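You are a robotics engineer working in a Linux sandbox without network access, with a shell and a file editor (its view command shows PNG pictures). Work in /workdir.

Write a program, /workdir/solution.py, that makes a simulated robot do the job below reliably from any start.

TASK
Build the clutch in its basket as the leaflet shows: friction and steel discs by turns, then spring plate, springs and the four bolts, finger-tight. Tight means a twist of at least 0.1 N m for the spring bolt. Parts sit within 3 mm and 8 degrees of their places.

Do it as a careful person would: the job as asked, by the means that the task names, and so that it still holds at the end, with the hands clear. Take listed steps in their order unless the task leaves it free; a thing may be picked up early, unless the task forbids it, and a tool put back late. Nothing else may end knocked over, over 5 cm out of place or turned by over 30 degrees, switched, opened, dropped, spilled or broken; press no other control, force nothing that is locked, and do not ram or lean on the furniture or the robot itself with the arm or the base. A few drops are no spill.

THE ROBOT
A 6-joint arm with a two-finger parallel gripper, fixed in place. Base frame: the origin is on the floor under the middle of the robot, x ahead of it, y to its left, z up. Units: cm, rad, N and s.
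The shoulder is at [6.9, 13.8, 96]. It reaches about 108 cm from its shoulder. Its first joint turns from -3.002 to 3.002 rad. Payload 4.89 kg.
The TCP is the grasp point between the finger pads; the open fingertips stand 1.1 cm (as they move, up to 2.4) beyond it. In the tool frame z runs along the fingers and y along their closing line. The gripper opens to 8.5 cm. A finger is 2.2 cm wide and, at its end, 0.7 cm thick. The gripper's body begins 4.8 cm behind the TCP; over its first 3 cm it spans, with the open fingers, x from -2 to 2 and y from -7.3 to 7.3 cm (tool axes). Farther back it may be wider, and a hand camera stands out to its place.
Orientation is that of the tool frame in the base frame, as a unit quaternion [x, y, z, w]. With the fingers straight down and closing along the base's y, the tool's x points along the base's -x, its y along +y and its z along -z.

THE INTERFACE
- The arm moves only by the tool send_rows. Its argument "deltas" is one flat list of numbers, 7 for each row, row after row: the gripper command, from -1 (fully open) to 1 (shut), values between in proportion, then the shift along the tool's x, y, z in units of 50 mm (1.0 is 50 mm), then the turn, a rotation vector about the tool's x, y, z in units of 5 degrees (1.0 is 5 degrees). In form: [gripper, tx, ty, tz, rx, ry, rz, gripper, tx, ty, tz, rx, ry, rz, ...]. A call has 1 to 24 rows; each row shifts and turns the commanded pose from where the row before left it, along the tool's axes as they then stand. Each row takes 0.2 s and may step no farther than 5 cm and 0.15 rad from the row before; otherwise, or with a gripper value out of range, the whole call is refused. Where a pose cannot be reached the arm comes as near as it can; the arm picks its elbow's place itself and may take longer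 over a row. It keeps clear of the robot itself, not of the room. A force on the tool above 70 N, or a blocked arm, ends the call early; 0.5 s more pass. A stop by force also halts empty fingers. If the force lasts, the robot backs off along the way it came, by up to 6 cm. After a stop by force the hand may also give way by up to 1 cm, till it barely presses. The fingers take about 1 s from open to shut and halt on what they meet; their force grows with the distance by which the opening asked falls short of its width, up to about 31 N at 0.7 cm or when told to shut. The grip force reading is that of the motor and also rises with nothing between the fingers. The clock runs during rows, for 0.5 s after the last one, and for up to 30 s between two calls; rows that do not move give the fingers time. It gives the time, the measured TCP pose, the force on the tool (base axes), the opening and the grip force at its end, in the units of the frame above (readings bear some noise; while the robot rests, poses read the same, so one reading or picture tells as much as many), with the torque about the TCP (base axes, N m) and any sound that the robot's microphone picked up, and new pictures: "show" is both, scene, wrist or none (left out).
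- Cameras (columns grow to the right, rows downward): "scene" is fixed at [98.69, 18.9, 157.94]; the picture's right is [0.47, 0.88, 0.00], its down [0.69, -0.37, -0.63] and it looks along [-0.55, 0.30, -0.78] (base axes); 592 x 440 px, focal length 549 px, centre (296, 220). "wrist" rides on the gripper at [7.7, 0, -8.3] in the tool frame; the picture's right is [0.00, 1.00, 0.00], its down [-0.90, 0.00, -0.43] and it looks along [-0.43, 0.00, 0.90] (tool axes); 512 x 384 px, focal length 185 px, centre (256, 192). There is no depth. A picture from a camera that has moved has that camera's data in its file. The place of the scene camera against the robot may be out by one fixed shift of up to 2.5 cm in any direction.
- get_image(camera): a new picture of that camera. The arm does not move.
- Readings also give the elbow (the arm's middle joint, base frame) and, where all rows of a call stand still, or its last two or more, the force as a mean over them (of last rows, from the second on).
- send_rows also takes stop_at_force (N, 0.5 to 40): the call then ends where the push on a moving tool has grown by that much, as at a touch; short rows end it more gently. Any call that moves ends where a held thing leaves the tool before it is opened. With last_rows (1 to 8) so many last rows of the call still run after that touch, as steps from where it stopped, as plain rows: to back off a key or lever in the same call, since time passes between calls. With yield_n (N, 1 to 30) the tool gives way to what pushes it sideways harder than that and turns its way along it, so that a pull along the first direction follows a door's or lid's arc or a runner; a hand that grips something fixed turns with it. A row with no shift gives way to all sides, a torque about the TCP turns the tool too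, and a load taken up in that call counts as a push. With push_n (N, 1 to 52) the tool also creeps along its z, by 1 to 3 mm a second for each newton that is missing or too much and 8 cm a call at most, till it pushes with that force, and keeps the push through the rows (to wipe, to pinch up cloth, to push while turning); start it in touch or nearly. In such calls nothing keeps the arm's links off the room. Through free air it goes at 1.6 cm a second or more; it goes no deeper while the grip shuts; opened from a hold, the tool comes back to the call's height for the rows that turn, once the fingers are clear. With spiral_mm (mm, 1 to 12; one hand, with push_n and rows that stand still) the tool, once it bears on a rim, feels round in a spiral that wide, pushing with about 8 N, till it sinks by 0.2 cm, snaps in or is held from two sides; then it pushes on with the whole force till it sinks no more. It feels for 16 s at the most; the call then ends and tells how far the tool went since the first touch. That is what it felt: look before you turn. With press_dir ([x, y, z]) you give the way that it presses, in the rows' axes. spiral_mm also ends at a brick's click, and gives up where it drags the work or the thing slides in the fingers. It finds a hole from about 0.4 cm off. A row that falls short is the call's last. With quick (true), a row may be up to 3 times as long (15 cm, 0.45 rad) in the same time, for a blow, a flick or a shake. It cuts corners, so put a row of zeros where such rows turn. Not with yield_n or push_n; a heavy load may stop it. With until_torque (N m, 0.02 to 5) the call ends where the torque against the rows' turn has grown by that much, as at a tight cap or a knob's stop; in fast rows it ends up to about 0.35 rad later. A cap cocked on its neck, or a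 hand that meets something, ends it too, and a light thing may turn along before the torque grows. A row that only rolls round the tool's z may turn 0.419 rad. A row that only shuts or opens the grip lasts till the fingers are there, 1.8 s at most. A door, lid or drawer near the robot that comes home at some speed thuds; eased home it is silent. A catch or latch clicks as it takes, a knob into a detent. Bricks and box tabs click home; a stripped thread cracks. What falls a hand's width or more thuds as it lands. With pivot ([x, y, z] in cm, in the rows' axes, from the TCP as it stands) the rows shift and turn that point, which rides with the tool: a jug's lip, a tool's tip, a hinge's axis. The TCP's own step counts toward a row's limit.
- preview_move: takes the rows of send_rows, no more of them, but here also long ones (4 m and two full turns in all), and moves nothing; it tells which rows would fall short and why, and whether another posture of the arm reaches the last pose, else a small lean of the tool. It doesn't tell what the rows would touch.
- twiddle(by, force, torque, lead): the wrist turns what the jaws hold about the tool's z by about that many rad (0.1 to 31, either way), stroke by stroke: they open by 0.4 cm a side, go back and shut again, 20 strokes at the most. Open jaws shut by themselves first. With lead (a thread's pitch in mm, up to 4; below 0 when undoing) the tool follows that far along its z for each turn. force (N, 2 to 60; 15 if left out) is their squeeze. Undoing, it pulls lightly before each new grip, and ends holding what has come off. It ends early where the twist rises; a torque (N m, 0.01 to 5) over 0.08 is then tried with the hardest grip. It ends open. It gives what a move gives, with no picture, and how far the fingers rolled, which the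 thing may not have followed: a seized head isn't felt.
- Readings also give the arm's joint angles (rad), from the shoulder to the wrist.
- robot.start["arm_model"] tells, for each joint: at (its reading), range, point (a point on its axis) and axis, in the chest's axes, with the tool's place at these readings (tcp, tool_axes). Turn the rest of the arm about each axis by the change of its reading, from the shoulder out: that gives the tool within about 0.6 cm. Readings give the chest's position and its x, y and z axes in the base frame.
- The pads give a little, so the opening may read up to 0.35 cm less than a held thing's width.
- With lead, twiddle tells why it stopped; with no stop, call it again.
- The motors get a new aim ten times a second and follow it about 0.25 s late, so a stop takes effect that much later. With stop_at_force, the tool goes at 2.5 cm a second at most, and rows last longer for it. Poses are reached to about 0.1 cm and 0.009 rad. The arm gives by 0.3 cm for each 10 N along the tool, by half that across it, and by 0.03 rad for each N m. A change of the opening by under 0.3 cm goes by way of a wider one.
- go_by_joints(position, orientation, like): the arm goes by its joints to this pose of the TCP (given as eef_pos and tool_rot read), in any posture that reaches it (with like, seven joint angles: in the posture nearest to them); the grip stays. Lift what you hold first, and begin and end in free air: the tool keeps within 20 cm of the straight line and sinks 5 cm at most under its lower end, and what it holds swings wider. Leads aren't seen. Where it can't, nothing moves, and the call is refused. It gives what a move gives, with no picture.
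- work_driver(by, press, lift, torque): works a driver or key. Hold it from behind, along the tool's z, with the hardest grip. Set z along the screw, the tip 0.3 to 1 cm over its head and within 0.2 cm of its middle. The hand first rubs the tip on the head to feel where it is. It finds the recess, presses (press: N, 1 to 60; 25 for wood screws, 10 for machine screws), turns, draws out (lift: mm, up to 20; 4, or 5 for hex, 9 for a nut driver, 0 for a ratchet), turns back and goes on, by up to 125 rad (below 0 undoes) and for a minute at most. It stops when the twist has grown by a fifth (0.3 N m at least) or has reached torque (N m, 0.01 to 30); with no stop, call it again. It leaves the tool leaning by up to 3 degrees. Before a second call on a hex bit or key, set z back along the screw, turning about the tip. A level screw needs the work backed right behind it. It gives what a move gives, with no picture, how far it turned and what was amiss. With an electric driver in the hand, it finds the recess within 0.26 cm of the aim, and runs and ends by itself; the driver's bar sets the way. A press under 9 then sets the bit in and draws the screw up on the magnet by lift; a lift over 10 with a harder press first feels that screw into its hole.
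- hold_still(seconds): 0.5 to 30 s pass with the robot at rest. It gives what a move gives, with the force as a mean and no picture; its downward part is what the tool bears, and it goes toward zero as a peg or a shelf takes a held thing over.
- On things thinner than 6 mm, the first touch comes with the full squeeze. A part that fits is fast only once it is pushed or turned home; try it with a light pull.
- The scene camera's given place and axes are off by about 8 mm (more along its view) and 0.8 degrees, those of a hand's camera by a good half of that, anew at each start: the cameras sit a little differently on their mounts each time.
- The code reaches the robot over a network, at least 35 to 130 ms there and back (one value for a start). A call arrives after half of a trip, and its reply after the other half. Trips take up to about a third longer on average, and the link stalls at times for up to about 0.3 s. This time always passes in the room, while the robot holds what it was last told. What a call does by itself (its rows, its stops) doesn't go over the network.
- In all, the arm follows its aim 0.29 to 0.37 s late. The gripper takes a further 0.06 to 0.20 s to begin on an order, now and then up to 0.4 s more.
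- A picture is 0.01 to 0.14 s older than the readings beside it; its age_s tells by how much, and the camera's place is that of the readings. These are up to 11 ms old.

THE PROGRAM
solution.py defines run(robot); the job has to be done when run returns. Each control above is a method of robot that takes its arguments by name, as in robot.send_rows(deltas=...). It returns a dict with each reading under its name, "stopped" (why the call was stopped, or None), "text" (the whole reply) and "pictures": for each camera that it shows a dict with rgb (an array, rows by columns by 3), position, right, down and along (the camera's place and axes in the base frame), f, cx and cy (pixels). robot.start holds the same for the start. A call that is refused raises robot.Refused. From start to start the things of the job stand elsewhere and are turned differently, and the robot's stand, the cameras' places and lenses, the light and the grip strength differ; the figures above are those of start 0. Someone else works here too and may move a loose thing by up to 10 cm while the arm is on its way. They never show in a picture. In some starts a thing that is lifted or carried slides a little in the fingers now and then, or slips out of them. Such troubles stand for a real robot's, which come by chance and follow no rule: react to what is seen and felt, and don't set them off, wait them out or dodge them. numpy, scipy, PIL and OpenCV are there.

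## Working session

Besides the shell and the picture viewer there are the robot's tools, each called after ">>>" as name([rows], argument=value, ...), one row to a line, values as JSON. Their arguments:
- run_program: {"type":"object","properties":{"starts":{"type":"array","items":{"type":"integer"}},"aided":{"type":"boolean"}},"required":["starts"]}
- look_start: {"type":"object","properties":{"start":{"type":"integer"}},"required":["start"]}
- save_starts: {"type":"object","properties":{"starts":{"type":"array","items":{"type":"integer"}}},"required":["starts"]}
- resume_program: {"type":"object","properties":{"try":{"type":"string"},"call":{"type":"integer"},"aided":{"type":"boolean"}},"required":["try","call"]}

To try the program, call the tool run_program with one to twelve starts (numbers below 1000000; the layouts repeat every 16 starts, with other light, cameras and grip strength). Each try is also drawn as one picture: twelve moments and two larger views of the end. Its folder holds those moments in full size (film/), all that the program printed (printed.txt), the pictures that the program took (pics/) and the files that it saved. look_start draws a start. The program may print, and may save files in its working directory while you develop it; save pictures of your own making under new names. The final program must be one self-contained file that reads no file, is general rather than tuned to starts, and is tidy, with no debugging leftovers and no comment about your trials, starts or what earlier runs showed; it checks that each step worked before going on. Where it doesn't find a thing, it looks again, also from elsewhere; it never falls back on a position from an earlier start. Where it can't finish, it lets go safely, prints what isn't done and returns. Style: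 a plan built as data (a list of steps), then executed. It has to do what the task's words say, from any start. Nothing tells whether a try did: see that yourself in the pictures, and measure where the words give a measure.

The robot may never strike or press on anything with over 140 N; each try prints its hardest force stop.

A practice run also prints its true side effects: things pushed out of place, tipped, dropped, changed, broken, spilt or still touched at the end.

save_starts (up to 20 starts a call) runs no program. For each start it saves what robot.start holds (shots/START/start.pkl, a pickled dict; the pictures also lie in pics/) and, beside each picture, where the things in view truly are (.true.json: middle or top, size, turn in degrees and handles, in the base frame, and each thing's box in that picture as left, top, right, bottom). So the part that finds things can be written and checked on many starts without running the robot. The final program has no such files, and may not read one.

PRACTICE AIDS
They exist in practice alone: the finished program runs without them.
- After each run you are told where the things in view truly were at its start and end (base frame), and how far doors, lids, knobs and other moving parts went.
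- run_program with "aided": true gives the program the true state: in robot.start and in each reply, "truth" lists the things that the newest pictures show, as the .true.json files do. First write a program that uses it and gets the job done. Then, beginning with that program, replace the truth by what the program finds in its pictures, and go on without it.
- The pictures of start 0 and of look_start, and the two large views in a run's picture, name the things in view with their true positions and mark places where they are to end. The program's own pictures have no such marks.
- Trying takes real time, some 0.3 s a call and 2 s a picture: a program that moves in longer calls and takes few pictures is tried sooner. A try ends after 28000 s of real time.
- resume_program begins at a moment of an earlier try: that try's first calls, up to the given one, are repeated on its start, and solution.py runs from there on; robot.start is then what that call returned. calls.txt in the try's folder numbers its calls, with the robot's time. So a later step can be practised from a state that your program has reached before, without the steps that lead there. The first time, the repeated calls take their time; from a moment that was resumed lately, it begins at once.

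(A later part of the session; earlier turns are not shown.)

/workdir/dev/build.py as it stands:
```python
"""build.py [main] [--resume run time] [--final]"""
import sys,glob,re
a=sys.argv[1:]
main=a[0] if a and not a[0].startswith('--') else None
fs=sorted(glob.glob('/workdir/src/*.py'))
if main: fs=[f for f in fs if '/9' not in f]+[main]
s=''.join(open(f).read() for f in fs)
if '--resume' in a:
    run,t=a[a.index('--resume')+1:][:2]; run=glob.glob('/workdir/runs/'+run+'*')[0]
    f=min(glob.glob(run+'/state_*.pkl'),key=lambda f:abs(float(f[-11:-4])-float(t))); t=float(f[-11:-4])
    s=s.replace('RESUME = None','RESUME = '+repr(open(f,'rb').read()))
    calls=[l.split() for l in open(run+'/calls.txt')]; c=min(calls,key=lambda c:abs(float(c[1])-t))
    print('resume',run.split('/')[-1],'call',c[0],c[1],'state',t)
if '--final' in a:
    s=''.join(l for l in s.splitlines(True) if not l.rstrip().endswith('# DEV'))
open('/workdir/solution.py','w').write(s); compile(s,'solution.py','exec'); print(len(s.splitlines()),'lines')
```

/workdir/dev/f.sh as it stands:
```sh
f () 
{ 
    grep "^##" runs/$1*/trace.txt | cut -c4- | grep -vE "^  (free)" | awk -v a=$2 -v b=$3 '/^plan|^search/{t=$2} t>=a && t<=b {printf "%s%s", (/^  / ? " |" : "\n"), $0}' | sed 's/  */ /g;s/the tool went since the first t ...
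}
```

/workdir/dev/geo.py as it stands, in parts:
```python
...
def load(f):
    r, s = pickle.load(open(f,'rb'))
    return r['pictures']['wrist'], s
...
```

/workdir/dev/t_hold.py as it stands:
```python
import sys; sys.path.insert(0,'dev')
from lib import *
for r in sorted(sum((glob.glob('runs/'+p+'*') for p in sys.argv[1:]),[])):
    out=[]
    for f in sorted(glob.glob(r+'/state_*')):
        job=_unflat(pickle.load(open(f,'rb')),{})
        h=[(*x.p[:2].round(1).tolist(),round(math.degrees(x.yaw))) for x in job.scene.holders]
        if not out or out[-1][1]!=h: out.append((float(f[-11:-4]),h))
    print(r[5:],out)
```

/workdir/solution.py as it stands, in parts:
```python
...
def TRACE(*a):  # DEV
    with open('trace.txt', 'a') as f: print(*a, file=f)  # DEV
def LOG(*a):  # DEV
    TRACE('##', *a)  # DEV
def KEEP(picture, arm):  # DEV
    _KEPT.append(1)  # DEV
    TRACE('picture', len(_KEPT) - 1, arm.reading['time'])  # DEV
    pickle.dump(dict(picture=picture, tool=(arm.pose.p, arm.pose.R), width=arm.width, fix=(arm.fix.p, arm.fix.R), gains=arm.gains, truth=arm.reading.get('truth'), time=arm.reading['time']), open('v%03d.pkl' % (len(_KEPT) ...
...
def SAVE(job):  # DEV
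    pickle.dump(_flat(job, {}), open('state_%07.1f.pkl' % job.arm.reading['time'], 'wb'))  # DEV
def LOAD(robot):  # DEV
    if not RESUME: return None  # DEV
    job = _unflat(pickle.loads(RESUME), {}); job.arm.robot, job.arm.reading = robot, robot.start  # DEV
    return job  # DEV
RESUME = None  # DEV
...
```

```bash
cd /workdir && python3 dev/build.py --final && cat > dev/lint.py <<'E'
import ast,re,collections
s=open('/workdir/solution.py').read(); t=ast.parse(s)
print('long',[i+1 for i,l in enumerate(s.splitlines()) if len(l)>120])
print('left',re.findall(r'\b(?:LOG|TRACE|KEEP|SAVE|LOAD|RESUME|DEV|pickle|truth|open\()',s))
words=collections.Counter(re.findall(r'[A-Za-z_]\w*',s))
names=[n.name for n in ast.walk(t) if isinstance(n,(ast.FunctionDef,ast.ClassDef))]+[n.id for n in ast.walk(t) if isinstance(n,ast.Name) and isinstance(n.ctx,ast.Store)]+[n.attr for n in ast.walk(t) if isinstance(n,ast.Attribute) and isinstance(n.ctx,ast.Store)]
print('unused',sorted({n for n in names if words[n]==1}))
for f in ast.walk(t):
    if isinstance(f,ast.FunctionDef):
        st={n.id for n in ast.walk(f) if isinstance(n,ast.Name) and isinstance(n.ctx,ast.Store)}|{a.arg for a in f.args.args}
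        ld={n.id for n in ast.walk(f) if isinstance(n,ast.Name) and isinstance(n.ctx,ast.Load)}
        if st-ld-{'_','self'}: print(f.name,st-ld-{'_','self'})
print('comments',[l.strip()[l.strip().index('#'):] for l in s.splitlines() if '#' in l and '-----' not in l])
E
python3 dev/lint.py
```

```text
2086 lines
long []
left []
unused ['__call__', '__matmul__']
comments ["# Solids of revolution about each part's z axis: (inner radius, outer radius, bottom, top).", '# tool poses at which a grip has failed', '# Where the hand camera looks first: x, y, height, yaw and lean in the frame between the discs.', '# How a small part may be put down: its tilt, and the cost of bringing it upright from there.', "# Where the hand camera looks when parts are sought again: x, y and yaw in the scene's frame.", '# whether things may lie elsewhere than the scene says', '# ---- getting about and looking', '# ---- choosing what to take', '# A disc may lie hidden under the plate.', "# Small parts that are in each other's way are nudged apart by the fingers.", '# ---- taking, carrying and letting go', '# heights on a bolt: its top, and the fingertips in the firmest grip', '# N m', "# Each step: what it is called, its action and the action's arguments."]
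```

>>> run_program(starts=[108,109,110,111,112,113,114,115,116,117,118,119])

```text
start 108: the program ran to its end; ended at 1762 s after 513 calls; force stops 0; side effects: none; picture: runs/040_start108/film.png
truly, at the start (base frame, cm): friction disc middle [23.8, 56.0, 75.5], turned 4.0 degrees; toothed steel disc middle [61.3, 57.8, 75.5], turned 7.0 degrees; friction disc middle [9.5, 55.0, 75.5], turned 26.0 degrees; toothed steel disc middle [75.7, 57.8, 75.5], turned 21.0 degrees; friction disc middle [22.9, 70.3, 75.5], turned 48.0 degrees; toothed steel disc middle [61.3, 72.2, 75.5], turned 35.0 degrees; friction disc middle [8.5, 69.4, 75.5], turned 70.0 degrees; spring plate middle [65.2, 75.8, 76.6], turned 62.0 degrees; clutch spring middle [29.6, 53.1, 75.8], turned -48.0 degrees; clutch spring middle [40.9, 62.9, 75.2], turned 85.0 degrees; clutch spring middle [45.3, 57.9, 77.1], turned 0.0 degrees; clutch spring middle [55.7, 54.8, 75.8], turned -156.0 degrees; spring bolt middle [43.8, 46.7, 75.1], turned 0.0 degrees; spring bolt middle [38.6, 48.5, 75.1], turned -83.0 degrees; spring bolt middle [49.3, 46.9, 75.1], turned -152.0 degrees; spring bolt middle [58.8, 47.6, 75.1], turned -87.0 degrees
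truly, at the end (base frame, cm): friction disc middle [43.0, 73.0, 79.0], turned 1.0 degrees; friction disc middle [43.1, 73.0, 78.5], turned -60.0 degrees; friction disc middle [42.9, 73.0, 77.5], turned 120.0 degrees; friction disc middle [43.0, 72.9, 78.0], turned 60.0 degrees; spring plate middle [43.1, 73.0, 80.2], turned 89.0 degrees; clutch spring middle [44.8, 71.1, 80.9], turned 2.0 degrees; clutch spring middle [44.9, 74.9, 80.9], turned 47.0 degrees; clutch spring middle [41.2, 74.9, 80.9], turned 30.0 degrees; clutch spring middle [41.2, 71.2, 80.9], turned 154.0 degrees; spring bolt middle [41.2, 74.8, 82.2], turned -21.0 degrees; spring bolt middle [44.9, 74.8, 82.2], turned -90.0 degrees; spring bolt middle [41.2, 71.1, 82.1], turned 98.0 degrees; spring bolt middle [44.9, 71.1, 82.2], turned -57.0 degrees; clutch leaflet middle [39.5, 97.8, 87.3], turned -2.0 degrees; bolt holder middle [43.0, 55.5, 75.4], turned 0.0 degrees; disc board middle [68.5, 65.0, 74.7], turned 0.0 degrees
friction disc (layer 1): the arm was stopped: stopped in row 3: the held thing left the tool; the commanded pose is now the measured one
steel disc (layer 6): the arm was stopped: stopped in row 2: the held thing left the tool; the commanded pose is now the measured one
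spring plate: the arm was stopped: stopped in row 1: the held thing left the tool; the commanded pose is now the measured one
spring 3: the spring is not held as it should be
spring 3: the spring is not where it was
bolt 4: the arm was stopped: stopped in row 8: the held thing left the tool; the commanded pose is now the measured one
The clutch is built.

start 109: the program ran to its end; ended at 1354 s after 380 calls; force stops 0; side effects: none; picture: runs/040_start109/film.png
truly, at the start (base frame, cm): friction disc middle [19.1, 56.7, 75.5], turned 2.0 degrees; toothed steel disc middle [56.1, 59.2, 75.5], turned 7.0 degrees; friction disc middle [4.7, 56.2, 75.5], turned 24.0 degrees; toothed steel disc middle [70.5, 59.1, 75.5], turned 21.0 degrees; friction disc middle [18.6, 71.1, 75.5], turned 46.0 degrees; toothed steel disc middle [56.2, 73.6, 75.5], turned 35.0 degrees; friction disc middle [4.2, 70.6, 75.5], turned 68.0 degrees; spring plate middle [68.4, 79.6, 76.4], turned -94.0 degrees; clutch spring middle [28.8, 62.7, 75.2], turned -114.0 degrees; clutch spring middle [35.7, 57.9, 77.1], turned 0.0 degrees; clutch spring middle [37.4, 63.7, 75.2], turned -22.0 degrees; clutch spring middle [50.5, 64.7, 75.8], turned 68.0 degrees; spring bolt middle [29.7, 48.5, 75.1], turned -5.0 degrees; spring bolt middle [35.7, 52.9, 75.8], turned 0.0 degrees; spring bolt middle [40.3, 52.9, 75.8], turned 0.0 degrees; spring bolt middle [49.4, 48.2, 75.1], turned 172.0 degrees
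truly, at the end (base frame, cm): friction disc middle [38.0, 73.0, 79.0], turned -60.0 degrees; friction disc middle [38.0, 72.9, 78.5], turned 60.0 degrees; spring plate middle [38.0, 73.0, 80.2], turned -91.0 degrees; clutch spring middle [36.2, 74.9, 80.9], turned -65.0 degrees; clutch spring middle [39.9, 71.2, 80.9], turned 41.0 degrees; clutch spring middle [39.9, 74.8, 80.9], turned -64.0 degrees; clutch spring middle [36.2, 71.2, 80.9], turned 19.0 degrees; spring bolt middle [36.2, 71.2, 82.1], turned -33.0 degrees; spring bolt middle [39.8, 74.8, 82.2], turned -2.0 degrees; spring bolt middle [36.2, 74.8, 82.2], turned -8.0 degrees; spring bolt middle [39.8, 71.2, 82.2], turned 150.0 degrees; clutch leaflet middle [38.3, 95.9, 87.3], turned -6.0 degrees; bolt holder middle [38.0, 55.5, 75.4], turned 0.0 degrees; disc board middle [63.4, 66.3, 74.7], turned 0.0 degrees; disc board middle [11.7, 63.6, 74.7], turned 2.0 degrees
The clutch is built.

start 110: the program ran to its end; ended at 1403 s after 409 calls; force stops 0; side effects: none; picture: runs/040_start110/film.png
truly, at the start (base frame, cm): friction disc middle [12.7, 52.8, 75.5], turned -3.0 degrees; toothed steel disc middle [52.4, 55.6, 75.5], turned 7.0 degrees; friction disc middle [-1.7, 53.4, 75.5], turned 19.0 degrees; toothed steel disc middle [66.8, 55.6, 75.5], turned 21.0 degrees; friction disc middle [13.3, 67.1, 75.5], turned 41.0 degrees; toothed steel disc middle [52.3, 70.0, 75.5], turned 35.0 degrees; friction disc middle [-1.0, 67.8, 75.5], turned 63.0 degrees; spring plate middle [60.0, 67.8, 76.6], turned -26.0 degrees; clutch spring middle [23.4, 58.0, 74.8], turned -107.0 degrees; clutch spring middle [29.7, 55.1, 77.1], turned 6.0 degrees; clutch spring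 middle [37.6, 57.0, 75.2], turned 2.0 degrees; clutch spring middle [43.6, 51.6, 74.8], turned 91.0 degrees; spring bolt middle [26.1, 47.9, 75.8], turned 0.0 degrees; spring bolt middle [24.6, 41.4, 75.1], turned 140.0 degrees; spring bolt middle [32.4, 42.8, 75.1], turned 90.0 degrees; spring bolt middle [46.9, 44.2, 75.1], turned -37.0 degrees
truly, at the end (base frame, cm): friction disc middle [33.0, 68.0, 79.0], turned -61.0 degrees; friction disc middle [33.1, 67.9, 78.5], turned -119.0 degrees; spring plate middle [33.0, 68.0, 80.2], turned -1.0 degrees; clutch spring middle [34.9, 66.1, 80.9], turned -76.0 degrees; clutch spring middle [31.2, 69.7, 80.9], turned 43.0 degrees; clutch spring middle [34.8, 69.8, 80.9], turned -37.0 degrees; clutch spring middle [31.2, 66.1, 80.9], turned 83.0 degrees; spring bolt middle [34.9, 69.8, 82.2], turned 2.0 degrees; spring bolt middle [34.9, 66.1, 82.2], turned 151.0 degrees; spring bolt middle [31.2, 69.8, 82.2], turned 89.0 degrees; spring bolt middle [31.2, 66.1, 82.1], turned -67.0 degrees; clutch leaflet middle [37.5, 91.8, 87.3], turned 5.0 degrees; bolt holder middle [32.9, 50.5, 75.4], turned 0.0 degrees; disc board middle [59.6, 62.8, 74.7], turned 0.0 degrees; disc board middle [5.8, 60.3, 74.7], turned -3.0 degrees
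The clutch is built.

start 111: the program ran to its end; ended at 1467 s after 450 calls; force stops 0; side effects: none; picture: runs/040_start111/film.png
truly, at the start (base frame, cm): friction disc middle [22.7, 49.1, 75.5], turned 1.0 degrees; toothed steel disc middle [62.6, 47.2, 75.5], turned 8.0 degrees; friction disc middle [8.3, 48.8, 75.5], turned 23.0 degrees; toothed steel disc middle [77.0, 47.5, 75.5], turned 22.0 degrees; friction disc middle [22.4, 63.5, 75.5], turned 45.0 degrees; toothed steel disc middle [62.3, 61.6, 75.5], turned 36.0 degrees; friction disc middle [8.0, 63.2, 75.5], turned 67.0 degrees; spring plate middle [79.5, 58.7, 76.4], turned 149.0 degrees; clutch spring middle [38.6, 52.6, 74.8], turned 1.0 degrees; clutch spring middle [40.7, 47.9, 77.1], turned 0.0 degrees; clutch spring middle [47.5, 52.6, 75.2], turned -150.0 degrees; clutch spring middle [52.9, 53.2, 75.2], turned -153.0 degrees; spring bolt middle [36.1, 42.9, 75.8], turned 0.0 degrees; spring bolt middle [40.7, 42.9, 75.8], turned 0.0 degrees; spring bolt middle [34.9, 37.9, 75.1], turned -111.0 degrees; spring bolt middle [49.9, 42.9, 75.8], turned 0.0 degrees
truly, at the end (base frame, cm): friction disc middle [43.1, 63.0, 79.0], turned -60.0 degrees; spring plate middle [43.0, 63.0, 80.2], turned 180.0 degrees; clutch spring middle [44.8, 61.1, 80.9], turned 30.0 degrees; clutch spring middle [41.2, 61.3, 80.9], turned -47.0 degrees; clutch spring middle [44.8, 64.9, 80.9], turned 172.0 degrees; clutch spring middle [41.1, 64.8, 80.9], turned -112.0 degrees; spring bolt middle [41.2, 61.2, 82.1], turned -33.0 degrees; spring bolt middle [44.8, 64.8, 82.2], turned 179.0 degrees; spring bolt middle [44.8, 61.2, 82.2], turned -107.0 degrees; spring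 bolt middle [41.2, 64.8, 82.2], turned 3.0 degrees; clutch leaflet middle [53.0, 85.8, 87.3], turned 3.0 degrees; bolt holder middle [42.8, 45.5, 75.4], turned 0.0 degrees; disc board middle [69.6, 54.5, 74.7], turned 1.0 degrees; disc board middle [15.3, 56.2, 74.7], turned 1.0 degrees
spring 4: the arm was stopped: stopped in row 5: the arm was blocked (hand on something outside); the commanded pose is now the measured one
spring 4: the arm was stopped: stopped in row 1: the arm was blocked; the commanded pose is now the measured one
The clutch is built.

start 112: the program ran to its end; ended at 1418 s after 382 calls; force stops 0; side effects: none; picture: runs/040_start112/film.png
truly, at the start (base frame, cm): friction disc middle [24.8, 49.2, 75.5], turned 1.0 degrees; toothed steel disc middle [62.5, 47.8, 75.5], turned 11.0 degrees; friction disc middle [10.4, 49.1, 75.5], turned 23.0 degrees; toothed steel disc middle [76.8, 48.7, 75.5], turned 25.0 degrees; friction disc middle [24.7, 63.6, 75.5], turned 45.0 degrees; toothed steel disc middle [61.6, 62.2, 75.5], turned 39.0 degrees; friction disc middle [10.3, 63.5, 75.5], turned 67.0 degrees; spring plate middle [72.2, 65.7, 76.4], turned -76.0 degrees; clutch spring middle [28.8, 47.8, 76.9], turned 132.0 degrees; clutch spring middle [43.6, 52.1, 75.2], turned -164.0 degrees; clutch spring middle [45.3, 47.9, 77.1], turned 0.0 degrees; clutch spring middle [47.1, 52.1, 75.2], turned 164.0 degrees; spring bolt middle [36.1, 42.9, 75.8], turned 0.0 degrees; spring bolt middle [32.9, 38.6, 75.1], turned 26.0 degrees; spring bolt middle [45.3, 42.9, 75.8], turned 0.0 degrees; spring bolt middle [49.9, 42.9, 75.8], turned 0.0 degrees
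truly, at the end (base frame, cm): friction disc middle [43.0, 63.0, 79.0], turned 180.0 degrees; friction disc middle [43.0, 63.0, 78.5], turned -60.0 degrees; spring plate middle [43.1, 63.0, 80.2], turned -90.0 degrees; clutch spring middle [41.1, 64.8, 80.9], turned 178.0 degrees; clutch spring middle [41.2, 61.2, 80.9], turned 127.0 degrees; clutch spring middle [44.9, 64.7, 80.9], turned -46.0 degrees; clutch spring middle [44.8, 61.1, 80.9], turned -158.0 degrees; spring bolt middle [41.2, 64.8, 82.2], turned -5.0 degrees; spring bolt middle [44.8, 61.2, 82.2], turned 30.0 degrees; spring bolt middle [44.8, 64.8, 82.2], turned -15.0 degrees; spring bolt middle [41.2, 61.2, 82.1], turned -29.0 degrees; clutch leaflet middle [49.1, 87.8, 87.3], turned -11.0 degrees; bolt holder middle [43.0, 45.4, 75.4], turned 0.0 degrees; disc board middle [69.2, 55.4, 74.7], turned 4.0 degrees; disc board middle [17.5, 56.3, 74.7], turned 1.0 degrees
spring 3: the fingers met something above the spring
The clutch is built.

start 113: the program ran to its end; ended at 1467 s after 393 calls; force stops 0; side effects: none; picture: runs/040_start113/film.png
truly, at the start (base frame, cm): friction disc middle [44.8, 33.9, 75.5], turned -45.0 degrees; toothed steel disc middle [71.9, 4.9, 75.5], turned -36.0 degrees; friction disc middle [34.6, 44.1, 75.5], turned -23.0 degrees; toothed steel disc middle [82.5, -4.9, 75.5], turned -22.0 degrees; friction disc middle [55.0, 44.0, 75.5], turned -1.0 degrees; toothed steel disc middle [81.6, 15.5, 75.5], turned -8.0 degrees; friction disc middle [44.9, 54.2, 75.5], turned 21.0 degrees; spring plate middle [83.8, 6.6, 76.6], turned 97.0 degrees; clutch spring middle [58.3, 32.2, 75.2], turned -13.0 degrees; clutch spring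 middle [63.1, 25.1, 75.2], turned -11.0 degrees; clutch spring middle [65.8, 22.9, 75.2], turned 50.0 degrees; clutch spring middle [70.9, 23.4, 77.2], turned -115.0 degrees; spring bolt middle [47.5, 18.8, 75.1], turned 122.0 degrees; spring bolt middle [55.6, 19.2, 75.8], turned -45.0 degrees; spring bolt middle [54.3, 12.2, 75.1], turned 4.0 degrees; spring bolt middle [58.5, 10.0, 75.1], turned 175.0 degrees
truly, at the end (base frame, cm): friction disc middle [71.5, 31.9, 79.0], turned -105.0 degrees; friction disc middle [71.4, 31.8, 78.5], turned -165.0 degrees; spring plate middle [71.4, 31.9, 80.2], turned 45.0 degrees; clutch spring middle [71.5, 29.3, 80.9], turned 50.0 degrees; clutch spring middle [68.7, 31.8, 80.9], turned -50.0 degrees; clutch spring middle [71.4, 34.3, 80.9], turned 107.0 degrees; clutch spring middle [74.1, 31.9, 80.9], turned 157.0 degrees; spring bolt middle [68.8, 31.8, 82.1], turned 105.0 degrees; spring bolt middle [74.0, 31.8, 82.2], turned -53.0 degrees; spring bolt middle [71.4, 29.2, 82.2], turned 78.0 degrees; spring bolt middle [71.4, 34.4, 82.2], turned 165.0 degrees; clutch leaflet middle [90.8, 46.5, 87.3], turned -44.0 degrees; bolt holder middle [58.9, 19.5, 75.4], turned -45.0 degrees; disc board middle [82.0, 5.3, 74.7], turned -43.0 degrees; disc board middle [44.8, 44.1, 74.7], turned -45.0 degrees
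The clutch is built.

start 114: the program ran to its end; ended at 1414 s after 403 calls; force stops 0; side effects: none; picture: runs/040_start114/film.png
truly, at the start (base frame, cm): friction disc middle [56.1, 35.6, 75.5], turned -45.0 degrees; toothed steel disc middle [81.6, 8.7, 75.5], turned -37.0 degrees; friction disc middle [45.9, 45.7, 75.5], turned -23.0 degrees; toothed steel disc middle [91.9, -1.4, 75.5], turned -23.0 degrees; friction disc middle [66.2, 45.8, 75.5], turned -1.0 degrees; toothed steel disc middle [91.7, 19.0, 75.5], turned -10.0 degrees; friction disc middle [56.0, 55.9, 75.5], turned 21.0 degrees; spring plate middle [97.5, 17.5, 76.5], turned -44.0 degrees; clutch spring middle [66.6, 31.5, 75.2], turned 122.0 degrees; clutch spring middle [72.8, 27.2, 77.2], turned 87.0 degrees; clutch spring middle [71.4, 22.8, 75.2], turned -119.0 degrees; clutch spring middle [76.4, 15.2, 75.2], turned 138.0 degrees; spring bolt middle [59.4, 22.5, 75.8], turned -45.0 degrees; spring bolt middle [57.3, 15.3, 75.1], turned -90.0 degrees; spring bolt middle [63.6, 11.4, 75.1], turned 67.0 degrees; spring bolt middle [67.5, 7.3, 75.1], turned -37.0 degrees
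truly, at the end (base frame, cm): friction disc middle [78.6, 31.8, 79.0], turned -105.0 degrees; friction disc middle [78.5, 31.8, 77.5], turned 75.0 degrees; friction disc middle [78.5, 31.7, 78.5], turned -165.0 degrees; spring plate middle [78.5, 31.8, 80.2], turned -45.0 degrees; clutch spring middle [75.8, 31.9, 80.9], turned 108.0 degrees; clutch spring middle [81.1, 31.9, 80.9], turned 45.0 degrees; clutch spring middle [78.4, 34.4, 80.9], turned -86.0 degrees; clutch spring middle [78.5, 29.2, 80.9], turned -91.0 degrees; spring bolt middle [81.1, 31.8, 82.2], turned -51.0 degrees; spring bolt middle [78.5, 29.2, 82.2], turned 4.0 degrees; spring bolt middle [78.5, 34.4, 82.2], turned 44.0 degrees; spring bolt middle [75.9, 31.8, 82.1], turned -16.0 degrees; clutch leaflet middle [96.9, 44.8, 87.3], turned -42.0 degrees; bolt holder middle [65.9, 19.5, 75.4], turned -45.0 degrees; disc board middle [56.0, 45.8, 74.7], turned -45.0 degrees; disc board middle [91.8, 8.8, 74.7], turned -44.0 degrees
The clutch is built.

start 115: the program ran to its end; ended at 1463 s after 416 calls; force stops 0; side effects: none; picture: runs/040_start115/film.png
truly, at the start (base frame, cm): friction disc middle [49.0, 36.5, 75.5], turned -48.0 degrees; toothed steel disc middle [77.0, 11.4, 75.5], turned -37.0 degrees; friction disc middle [39.2, 47.2, 75.5], turned -26.0 degrees; toothed steel disc middle [87.1, 1.6, 75.5], turned -31.0 degrees; friction disc middle [59.6, 46.2, 75.5], turned -4.0 degrees; toothed steel disc middle [86.9, 21.8, 75.5], turned -9.0 degrees; friction disc middle [49.9, 56.9, 75.5], turned 18.0 degrees; spring plate middle [96.1, 3.4, 76.3], turned 170.0 degrees; clutch spring middle [59.4, 29.6, 77.1], turned -45.0 degrees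; clutch spring middle [63.9, 31.6, 75.2], turned 167.0 degrees; clutch spring middle [67.1, 21.3, 77.1], turned 47.0 degrees; clutch spring middle [75.7, 14.5, 76.8], turned 37.0 degrees; spring bolt middle [55.9, 26.0, 75.8], turned -45.0 degrees; spring bolt middle [59.1, 22.8, 75.8], turned -45.0 degrees; spring bolt middle [62.4, 19.5, 75.8], turned -45.0 degrees; spring bolt middle [70.5, 3.2, 75.1], turned -64.0 degrees
truly, at the end (base frame, cm): friction disc middle [75.0, 35.4, 79.0], turned -105.0 degrees; spring plate middle [75.0, 35.3, 80.2], turned -135.0 degrees; clutch spring middle [72.3, 35.4, 80.9], turned -87.0 degrees; clutch spring middle [77.6, 35.4, 80.9], turned 120.0 degrees; clutch spring middle [74.9, 37.9, 80.9], turned 36.0 degrees; clutch spring middle [74.9, 32.7, 80.9], turned 91.0 degrees; spring bolt middle [72.4, 35.4, 82.1], turned -75.0 degrees; spring bolt middle [75.0, 38.0, 82.2], turned -51.0 degrees; spring bolt middle [77.6, 35.4, 82.2], turned -52.0 degrees; spring bolt middle [75.0, 32.8, 82.2], turned -6.0 degrees; clutch leaflet middle [94.8, 47.3, 87.3], turned -32.0 degrees; bolt holder middle [62.3, 23.1, 75.4], turned -45.0 degrees; disc board middle [87.1, 11.6, 74.7], turned -44.0 degrees; disc board middle [49.4, 46.7, 74.7], turned -48.0 degrees
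bolt 4: the bolt is not where it was
The clutch is built.

start 116: the program ran to its end; ended at 1544 s after 410 calls; force stops 0; side effects: none; picture: runs/040_start116/film.png
truly, at the start (base frame, cm): friction disc middle [23.7, 56.0, 75.5], turned 3.0 degrees; toothed steel disc middle [61.4, 56.7, 75.5], turned 6.0 degrees; friction disc middle [9.4, 55.2, 75.5], turned 25.0 degrees; toothed steel disc middle [75.8, 56.5, 75.5], turned 20.0 degrees; friction disc middle [22.9, 70.4, 75.5], turned 47.0 degrees; toothed steel disc middle [61.6, 71.1, 75.5], turned 34.0 degrees; friction disc middle [8.5, 69.6, 75.5], turned 69.0 degrees; spring plate middle [76.2, 78.2, 76.4], turned -156.0 degrees; clutch spring middle [35.5, 63.4, 74.8], turned 1.0 degrees; clutch spring middle [38.1, 64.2, 74.8], turned -180.0 degrees; clutch spring middle [48.7, 66.3, 77.2], turned -87.0 degrees; clutch spring middle [54.3, 65.4, 75.8], turned -49.0 degrees; spring bolt middle [35.9, 48.2, 75.1], turned -142.0 degrees; spring bolt middle [40.7, 54.1, 75.8], turned 1.0 degrees; spring bolt middle [45.3, 54.2, 75.8], turned 1.0 degrees; spring bolt middle [49.9, 54.3, 75.8], turned 1.0 degrees
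truly, at the end (base frame, cm): friction disc middle [43.0, 73.0, 78.0], turned -180.0 degrees; friction disc middle [43.0, 73.0, 79.0], turned -61.0 degrees; friction disc middle [43.0, 73.0, 78.5], turned -120.0 degrees; spring plate middle [43.0, 73.0, 80.2], turned -90.0 degrees; clutch spring middle [41.1, 71.2, 80.9], turned 151.0 degrees; clutch spring middle [44.9, 71.1, 80.9], turned 136.0 degrees; clutch spring middle [44.8, 74.8, 80.9], turned -154.0 degrees; clutch spring middle [41.2, 74.8, 80.9], turned 2.0 degrees; spring bolt middle [44.9, 71.1, 82.2], turned -177.0 degrees; spring bolt middle [41.2, 74.8, 82.2], turned 3.0 degrees; spring bolt middle [44.9, 74.8, 82.2], turned -47.0 degrees; spring bolt middle [41.2, 71.1, 82.1], turned -41.0 degrees; bolt holder middle [43.1, 56.7, 75.4], turned 1.0 degrees; clutch leaflet middle [34.6, 97.2, 87.3], turned -1.0 degrees; disc board middle [68.7, 63.8, 74.7], turned -1.0 degrees; disc board middle [16.1, 62.8, 74.7], turned 3.0 degrees
spring 3: the fingers met something above the spring
The clutch is built.

start 117: the program ran to its end; ended at 1626 s after 463 calls; force stops 0; side effects: none; picture: runs/040_start117/film.png
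truly, at the start (base frame, cm): friction disc middle [23.8, 58.9, 75.5], turned -1.0 degrees; toothed steel disc middle [62.6, 58.2, 75.5], turned 7.0 degrees; friction disc middle [9.4, 59.1, 75.5], turned 21.0 degrees; toothed steel disc middle [76.9, 57.9, 75.5], turned 20.0 degrees; friction disc middle [24.0, 73.3, 75.5], turned 43.0 degrees; toothed steel disc middle [62.8, 72.7, 75.5], turned 29.0 degrees; friction disc middle [9.6, 73.5, 75.5], turned 65.0 degrees; spring plate middle [64.3, 63.0, 76.6], turned 17.0 degrees; clutch spring middle [26.9, 58.5, 76.6], turned -130.0 degrees; clutch spring middle [40.6, 60.4, 77.1], turned 7.0 degrees; clutch spring middle [47.5, 63.8, 77.1], turned -38.0 degrees; clutch spring middle [51.5, 60.6, 77.1], turned -39.0 degrees; spring bolt middle [37.3, 48.5, 75.1], turned -146.0 degrees; spring bolt middle [41.6, 52.6, 75.8], turned -44.0 degrees; spring bolt middle [43.7, 47.3, 75.1], turned -23.0 degrees; spring bolt middle [51.8, 49.3, 75.0], turned 140.0 degrees
truly, at the end (base frame, cm): friction disc middle [43.0, 73.0, 79.0], turned -61.0 degrees; spring plate middle [43.0, 73.0, 80.2], turned -1.0 degrees; clutch spring middle [44.9, 71.1, 80.9], turned -83.0 degrees; clutch spring middle [41.2, 74.9, 80.9], turned 62.0 degrees; clutch spring middle [44.9, 74.7, 80.9], turned -83.0 degrees; clutch spring middle [41.2, 71.1, 80.9], turned -123.0 degrees; spring bolt middle [44.9, 74.8, 82.2], turned -150.0 degrees; spring bolt middle [44.9, 71.1, 82.2], turned -78.0 degrees; spring bolt middle [41.2, 74.8, 82.2], turned -29.0 degrees; spring bolt middle [41.2, 71.1, 82.1], turned 115.0 degrees; bolt holder middle [44.5, 57.9, 75.4], turned 7.0 degrees; clutch leaflet middle [29.8, 94.8, 87.3], turned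 0.0 degrees; disc board middle [69.8, 65.2, 74.7], turned -1.0 degrees; disc board middle [16.7, 66.2, 74.7], turned -1.0 degrees
bolt 1: the bolt is not where it was
The clutch is built.

start 118: the program ran to its end; ended at 1336 s after 408 calls; force stops 0; side effects: none; picture: runs/040_start118/film.png
truly, at the start (base frame, cm): friction disc middle [18.1, 64.7, 75.5], turned -1.0 degrees; toothed steel disc middle [57.7, 64.2, 75.5], turned 5.0 degrees; friction disc middle [3.7, 65.0, 75.5], turned 21.0 degrees; toothed steel disc middle [72.0, 63.6, 75.5], turned 19.0 degrees; friction disc middle [18.4, 79.1, 75.5], turned 43.0 degrees; toothed steel disc middle [58.2, 78.6, 75.5], turned 33.0 degrees; friction disc middle [4.0, 79.4, 75.5], turned 65.0 degrees; spring plate middle [68.8, 82.7, 76.3], turned 74.0 degrees; clutch spring middle [32.3, 66.4, 75.2], turned 110.0 degrees; clutch spring middle [35.7, 62.9, 77.1], turned 0.0 degrees; clutch spring middle [43.2, 67.9, 75.2], turned -57.0 degrees; clutch spring middle [44.9, 59.5, 77.1], turned -24.0 degrees; spring bolt middle [29.7, 54.0, 75.1], turned 119.0 degrees; spring bolt middle [35.7, 57.9, 75.8], turned 0.0 degrees; spring bolt middle [36.2, 52.2, 75.1], turned 166.0 degrees; spring bolt middle [47.9, 53.1, 75.1], turned 2.0 degrees
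truly, at the end (base frame, cm): friction disc middle [38.0, 78.0, 79.0], turned -60.0 degrees; friction disc middle [38.1, 78.0, 77.5], turned 120.0 degrees; spring plate middle [38.0, 78.0, 80.2], turned 89.0 degrees; clutch spring middle [36.2, 79.9, 80.9], turned 142.0 degrees; clutch spring middle [36.1, 76.2, 80.9], turned -50.0 degrees; clutch spring middle [39.9, 79.7, 80.9], turned -110.0 degrees; clutch spring middle [39.8, 76.2, 80.9], turned 16.0 degrees; spring bolt middle [36.2, 79.8, 82.2], turned 123.0 degrees; spring bolt middle [39.9, 79.8, 82.2], turned -5.0 degrees; spring bolt middle [36.2, 76.1, 82.1], turned 159.0 degrees; spring bolt middle [39.9, 76.1, 82.2], turned -20.0 degrees; bolt holder middle [38.0, 60.5, 75.4], turned 0.0 degrees; disc board middle [65.1, 71.1, 74.7], turned -2.0 degrees; clutch leaflet middle [30.4, 102.7, 87.3], turned -3.0 degrees; disc board middle [11.1, 72.0, 74.7], turned -1.0 degrees
The clutch is built.

start 119: the program ran to its end; ended at 1582 s after 438 calls; force stops 0; side effects: none; picture: runs/040_start119/film.png
truly, at the start (base frame, cm): friction disc middle [18.1, 61.1, 75.5], turned 1.0 degrees; toothed steel disc middle [57.7, 61.1, 75.5], turned 10.0 degrees; friction disc middle [3.7, 60.8, 75.5], turned 23.0 degrees; toothed steel disc middle [72.1, 62.0, 75.5], turned 24.0 degrees; friction disc middle [17.7, 75.5, 75.5], turned 45.0 degrees; toothed steel disc middle [56.9, 75.5, 75.5], turned 38.0 degrees; friction disc middle [3.3, 75.2, 75.5], turned 67.0 degrees; spring plate middle [65.2, 73.7, 76.6], turned -14.0 degrees; clutch spring middle [22.0, 59.4, 76.9], turned 6.0 degrees; clutch spring middle [38.3, 68.0, 75.2], turned -93.0 degrees; clutch spring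 middle [41.9, 69.0, 74.8], turned 178.0 degrees; clutch spring middle [48.1, 71.4, 74.8], turned -93.0 degrees; spring bolt middle [31.1, 52.3, 75.1], turned 126.0 degrees; spring bolt middle [35.7, 57.9, 75.8], turned 0.0 degrees; spring bolt middle [35.5, 53.6, 75.1], turned -46.0 degrees; spring bolt middle [44.9, 57.9, 75.8], turned 0.0 degrees
truly, at the end (base frame, cm): friction disc middle [38.0, 78.0, 79.0], turned 180.0 degrees; spring plate middle [38.0, 78.0, 80.2], turned 0.0 degrees; clutch spring middle [36.1, 79.7, 80.9], turned 38.0 degrees; clutch spring middle [39.8, 79.8, 80.9], turned -134.0 degrees; clutch spring middle [36.2, 76.2, 80.9], turned -102.0 degrees; clutch spring middle [39.8, 76.1, 80.9], turned 134.0 degrees; spring bolt middle [39.8, 76.2, 82.2], turned 127.0 degrees; spring bolt middle [39.8, 79.8, 82.2], turned 0.0 degrees; spring bolt middle [36.2, 76.2, 82.1], turned -29.0 degrees; spring bolt middle [36.2, 79.8, 82.2], turned -5.0 degrees; clutch leaflet middle [45.4, 99.1, 87.3], turned 5.0 degrees; bolt holder middle [37.9, 60.4, 75.4], turned 0.0 degrees; disc board middle [64.5, 68.7, 74.7], turned 3.0 degrees; disc board middle [10.7, 68.2, 74.7], turned 1.0 degrees
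The clutch is built.
```

```bash
cd /workdir && cp solution.py dev/final_040.py; . dev/f.sh; f 038_start101 1000 1500 330; echo; sed -i 's/^from lib import \*/from lib import *; from lib import _unflat/' dev/t_hold.py; python3 dev/t_hold.py 038_start101 034_start85 038_start99 038_start100; ls runs/040_start111 runs/040_start111/film; ls runs/040_start111/pics | wc -l; cat runs/040_start111/printed.txt; grep -n -i -E "block|outside" runs/040_start111/calls.txt; grep -l "outside" runs/*/trace.txt runs/*/printed.txt
```

```text
plan 1042.1 bolt [ 8.7 -23.6 1. ] rest 22.4 w 1.9 lean 5 51 tilt 54 [] | refit bolt [-0.01 0.02 -0. ] tilt 110 110.0 share 0.81 1.01
plan 1057.8 bolt [ 8.7 -23.6 1. ] rest 22.4 w 1.9 lean 5 51 tilt 54 [] | took [0.02 0.05 0.08] 1.9 | in hand [-0.01 -0. 0.03] [-0. 0. 0.] 0.45 1.9
plan 1082.0 bolt [ 19.4 -17.7 1.4] hole 17.5 w 1.9 lean 13 60 tilt 0 [] | refit bolt [ 0.05 -0.05 -0. ] tilt 60 60.2 share 0.77 0.94
plan 1101.6 bolt [ 19.5 -17.7 1.4] hole 17.8 w 1.9 lean 13 60 tilt 0 [] | took [-0.12 -0.05 0. ] 1.86 | in hand [ 0.03 -0. 0.04] [-0. 0. 0.] 0.94 1.86 | lowered 0.05 [1.1, 0.0, 0.6]
plan 1125.0 bolt [ 7.3 -16.4 1.9] basket 0.2 w 1.33 | refit bolt [0.05 0.03 0. ] tilt 0 0.0 share 0.81 0.93
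plan 1135.9 bolt [ 7.4 -16.4 1.9] basket 0.2 w 1.33 | took [-0.03 0.05 0.06] 1.2 | in hand [-0. -0. -0.] [-0. -0. 0.] 0.91 1.2 | lowered 0.36 [-0.8, -0.6, -0.8] | press {} [] | lowered -0.15 [-2.7, 1.6, 3.7] | tw 1220.3 [41.22, 71.2, 85.44] 19.024 7 | tw 1282.5 [41.25, 71.18, 85.0] 15.708 6 | tw 1308.4 [41.27, 71.13, 85.01] 2.21
plan 1329.2 bolt [ -0.9 -23.7 1.1] rest 32.7 w 1.9 lean 0 51 tilt 129 [] | refit bolt [-0.02 0. 0. ] tilt 180 180.0 share 0.88 1.02
plan 1341.8 bolt [ -1. -23.7 1.1] rest 32.7 w 1.9 lean 0 51 tilt 129 [] | took [0.04 0.01 0.02] 1.85 | in hand [-0.1 -0. 0. ] [-0. 0. -0.] 0.46 1.85
plan 1368.7 bolt [-19.2 -11.9 1.6] rest 22.8 w 1.9 lean 50 6 tilt 54 [] | refit bolt [-0.29 -0.11 0.01] tilt 110 110.0 share 0.8 0.98
plan 1387.8 bolt [-19.5 -12. 1.6] rest 22.8 w 1.9 lean 50 6 tilt 54 [] | took [0.09 0.11 0.04] 1.88 | in hand [-0.08 -0. -0.14] [ 0. -0. 0.] 0.63 1.88
plan 1421.9 bolt [-19.1 -11.9 1.4] hole 14.8 w 1.9 lean 0 60 tilt 0 [] | refit bolt [ 0.14 0.04 -0. ] tilt 60 60.2 share 0.74 0.92
plan 1437.7 bolt [-19. -11.8 1.4] hole 14.8 w 1.9 lean 0 60 tilt 0 [] | took [-0.05 -0.04 -0.01] 1.86 | in hand [0.06 0. 0.11] [-0. 0. -0.] 0.68 1.86 | lowered 0.4 [1.0, 0.0, -0.3] | press {} [] | lowered 0.26 [-1.0, 0.6, -0.5] | press {'sp': 3} [': [0.05, -0.97, -0.02]'] | lowered -0.06 [1.3, 0.1, 1.3]
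plan 1472.2 bolt [ -6.2 -20. 1.9] basket 0.2 w 1.33 | refit bolt [0.07 0.07 0.01] tilt 0 0.0 share 0.83 0.94
plan 1481.6 bolt [ -6.1 -20. 1.9] basket 0.1 w 1.33 | took [-0.02 -0.01 -0.02] 1.36 | in hand [-0. -0. -0.] [-0. 0. -0.] 0.86 1.36 | lowered 0.5 [-0.2, -0.5, 0.5] | press {} [] | lowered 0.49 [-1.4, -1.4, 7.6] | press {'sp': 3} [': [-0.19, 0.09, -0.48]'] | lowered 0.01 [0.5, 0.5, 0.5] | tw 1567.4 [44.9, 71.12, 85.42] 19.024 7 | 

034_start85 [(26.3, [(43.0, 58.3, 7)])]
038_start100 [(23.9, [(42.8, 56.8, 1)])]
038_start101 [(23.4, [(43.3, 58.3, 7)])]
038_start99 [(22.9, [(62.4, 22.9, -45)]), (1242.5, [(62.5, 22.9, -45)])]
runs/040_start111:
calls.txt
film
film.png
pics
printed.txt
solution.py

runs/040_start111/film:
00_0s.png
01_42s.png
02_82s.png
03_141s.png
04_198s.png
05_279s.png
06_387s.png
07_540s.png
08_791s.png
09_1028s.png
10_1265s.png
11_1467s.png
196
spring 4: the arm was stopped: stopped in row 5: the arm was blocked (hand on something outside); the commanded pose is now the measured one
spring 4: the arm was stopped: stopped in row 1: the arm was blocked; the commanded pose is now the measured one
The clutch is built.
runs/040_start111/printed.txt
```

View /workdir/runs/040_start111/film.png

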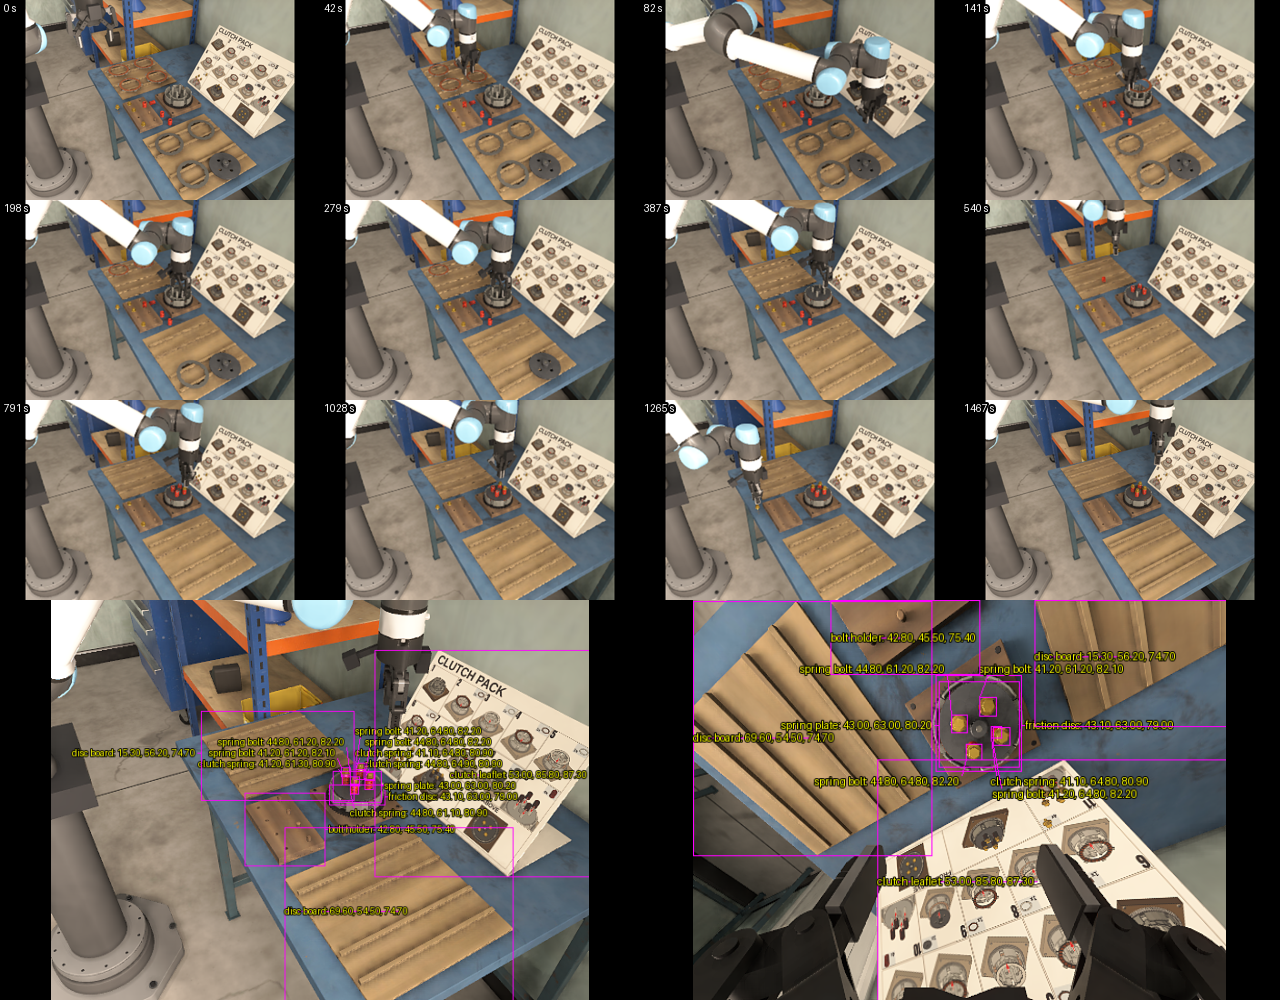

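```bash
cd /workdir && awk '$2>455 && $2<545' runs/040_start111/calls.txt | tr '\n' ';'; echo; python3 - <<'E'
import json,glob,numpy as np
for f in sorted(glob.glob('runs/040_start111/pics/*.json')):
    if 'true' in f: continue
    d=json.load(open(f))
    n=int(f.split('/')[-1][:3])
    if 58<=n<=80 or 170<n<215: print(f[-15:],{k:(np.round(v,2).tolist() if isinstance(v,list) else v) for k,v in d.items() if k in('time_s','time','position','along')})
E
python3 dev/build.py
```

```text
230 456.2 s send_rows;231 458.9 s send_rows;232 460.4 s send_rows;233 462.1 s send_rows;234 463.2 s send_rows;235 464.7 s send_rows;236 466.1 s send_rows;237 469.0 s send_rows;238 470.5 s send_rows;239 471.6 s send_rows;240 472.8 s send_rows;241 473.9 s send_rows;242 475.0 s send_rows;243 476.1 s send_rows;244 478.5 s send_rows;245 479.8 s send_rows;246 485.7 s send_rows;247 486.8 s send_rows;248 488.1 s send_rows;249 489.7 s send_rows;250 494.9 s send_rows;251 497.8 s send_rows;252 501.8 s send_rows;253 509.0 s send_rows;254 511.9 s send_rows;255 513.1 s send_rows;256 514.6 s send_rows;257 515.9 s send_rows;258 521.5 s send_rows;259 522.4 s send_rows;260 523.9 s send_rows;261 525.0 s send_rows;262 526.1 s send_rows;263 529.4 s send_rows;264 530.7 s send_rows;265 532.1 s send_rows;266 533.6 s send_rows;267 536.3 s send_rows;268 539.9 s send_rows;269 542.2 s send_rows;
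/061_wrist.json {'position': [42.61, 60.54, 95.19], 'along': [0.01, 0.43, -0.9]}
/068_wrist.json {'position': [20.32, 57.33, 90.46], 'along': [0.43, 0.01, -0.9]}
/070_wrist.json {'position': [14.73, 53.84, 90.18], 'along': [0.42, 0.01, -0.91]}
/178_wrist.json {'position': [47.92, 54.93, 93.72], 'along': [-0.0, 0.43, -0.9]}
/185_wrist.json {'position': [42.86, 61.04, 95.3], 'along': [-0.01, 0.43, -0.9]}
/192_wrist.json {'position': [69.86, 60.46, 87.05], 'along': [0.59, 0.45, -0.66]}
/193_wrist.json {'position': [71.59, 52.54, 87.8], 'along': [0.52, 0.38, -0.77]}
/200_wrist.json {'position': [63.6, 51.74, 88.65], 'along': [-0.1, 0.63, -0.77]}
/206_wrist.json {'position': [55.06, 54.43, 92.85], 'along': [-0.23, 0.37, -0.9]}
/208_wrist.json {'position': [66.05, 54.93, 89.66], 'along': [-0.23, 0.37, -0.9]}
/214_wrist.json {'position': [43.26, 55.01, 95.65], 'along': [-0.0, 0.43, -0.9]}
2145 lines
```

>>> run_program(starts=[111,117], aided=true)

```text
start 111: the program ran to its end; ended at 1375 s after 402 calls; force stops 0; side effects: none; picture: runs/041_start111/film.png
truly, at the start (base frame, cm): friction disc middle [22.7, 49.1, 75.5], turned 1.0 degrees; toothed steel disc middle [62.6, 47.2, 75.5], turned 8.0 degrees; friction disc middle [8.3, 48.8, 75.5], turned 23.0 degrees; toothed steel disc middle [77.0, 47.5, 75.5], turned 22.0 degrees; friction disc middle [22.4, 63.5, 75.5], turned 45.0 degrees; toothed steel disc middle [62.3, 61.6, 75.5], turned 36.0 degrees; friction disc middle [8.0, 63.2, 75.5], turned 67.0 degrees; spring plate middle [79.5, 58.7, 76.4], turned 149.0 degrees; clutch spring middle [38.6, 52.6, 74.8], turned 1.0 degrees; clutch spring middle [40.7, 47.9, 77.1], turned 0.0 degrees; clutch spring middle [47.5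, 52.6, 75.2], turned -150.0 degrees; clutch spring middle [52.9, 53.2, 75.2], turned -153.0 degrees; spring bolt middle [36.1, 42.9, 75.8], turned 0.0 degrees; spring bolt middle [40.7, 42.9, 75.8], turned 0.0 degrees; spring bolt middle [34.9, 37.9, 75.1], turned -111.0 degrees; spring bolt middle [49.9, 42.9, 75.8], turned 0.0 degrees
truly, at the end (base frame, cm): friction disc middle [43.0, 63.0, 79.0], turned -60.0 degrees; spring plate middle [43.0, 63.0, 80.2], turned -180.0 degrees; clutch spring middle [44.9, 61.1, 80.9], turned -118.0 degrees; clutch spring middle [41.2, 61.2, 80.9], turned -42.0 degrees; clutch spring middle [44.9, 64.8, 80.9], turned 162.0 degrees; clutch spring middle [41.2, 64.8, 80.9], turned -101.0 degrees; spring bolt middle [41.2, 64.8, 82.2], turned -16.0 degrees; spring bolt middle [44.8, 64.8, 82.2], turned -111.0 degrees; spring bolt middle [44.8, 61.2, 82.2], turned -91.0 degrees; spring bolt middle [41.2, 61.2, 82.1], turned -4.0 degrees; clutch leaflet middle [53.0, 85.8, 87.3], turned 3.0 degrees; bolt holder middle [42.7, 45.5, 75.4], turned 0.0 degrees; disc board middle [69.6, 54.5, 74.7], turned 1.0 degrees; disc board middle [15.3, 56.2, 74.7], turned 1.0 degrees
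The clutch is built.

start 117: the program ran to its end; ended at 1563 s after 456 calls; force stops 0; side effects: none; picture: runs/041_start117/film.png
truly, at the start (base frame, cm): friction disc middle [23.8, 58.9, 75.5], turned -1.0 degrees; toothed steel disc middle [62.6, 58.2, 75.5], turned 7.0 degrees; friction disc middle [9.4, 59.1, 75.5], turned 21.0 degrees; toothed steel disc middle [76.9, 57.9, 75.5], turned 20.0 degrees; friction disc middle [24.0, 73.3, 75.5], turned 43.0 degrees; toothed steel disc middle [62.8, 72.7, 75.5], turned 29.0 degrees; friction disc middle [9.6, 73.5, 75.5], turned 65.0 degrees; spring plate middle [64.3, 63.0, 76.6], turned 17.0 degrees; clutch spring middle [26.9, 58.5, 76.6], turned -130.0 degrees; clutch spring middle [40.6, 60.4, 77.1], turned 7.0 degrees; clutch spring middle [47.5, 63.8, 77.1], turned -38.0 degrees; clutch spring middle [51.5, 60.6, 77.1], turned -39.0 degrees; spring bolt middle [37.3, 48.5, 75.1], turned -146.0 degrees; spring bolt middle [41.6, 52.6, 75.8], turned -44.0 degrees; spring bolt middle [43.7, 47.3, 75.1], turned -23.0 degrees; spring bolt middle [51.8, 49.3, 75.0], turned 140.0 degrees
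truly, at the end (base frame, cm): friction disc middle [43.0, 73.0, 79.0], turned -60.0 degrees; friction disc middle [43.1, 73.0, 78.5], turned -120.0 degrees; spring plate middle [43.0, 73.0, 80.2], turned -1.0 degrees; clutch spring middle [44.9, 71.0, 80.9], turned -80.0 degrees; clutch spring middle [41.3, 74.9, 80.9], turned 46.0 degrees; clutch spring middle [45.0, 74.8, 80.9], turned -80.0 degrees; clutch spring middle [41.3, 71.1, 80.9], turned -120.0 degrees; spring bolt middle [44.9, 74.8, 82.2], turned -150.0 degrees; spring bolt middle [44.9, 71.1, 82.2], turned 39.0 degrees; spring bolt middle [41.2, 74.8, 82.2], turned -31.0 degrees; spring bolt middle [41.2, 71.1, 82.1], turned 150.0 degrees; clutch leaflet middle [29.8, 94.8, 87.3], turned 0.0 degrees; bolt holder middle [44.0, 57.5, 75.4], turned 8.0 degrees; disc board middle [69.8, 65.2, 74.7], turned -1.0 degrees; disc board middle [16.7, 66.2, 74.7], turned -1.0 degrees
bolt 1: the bolt is not where it was
The clutch is built.
```

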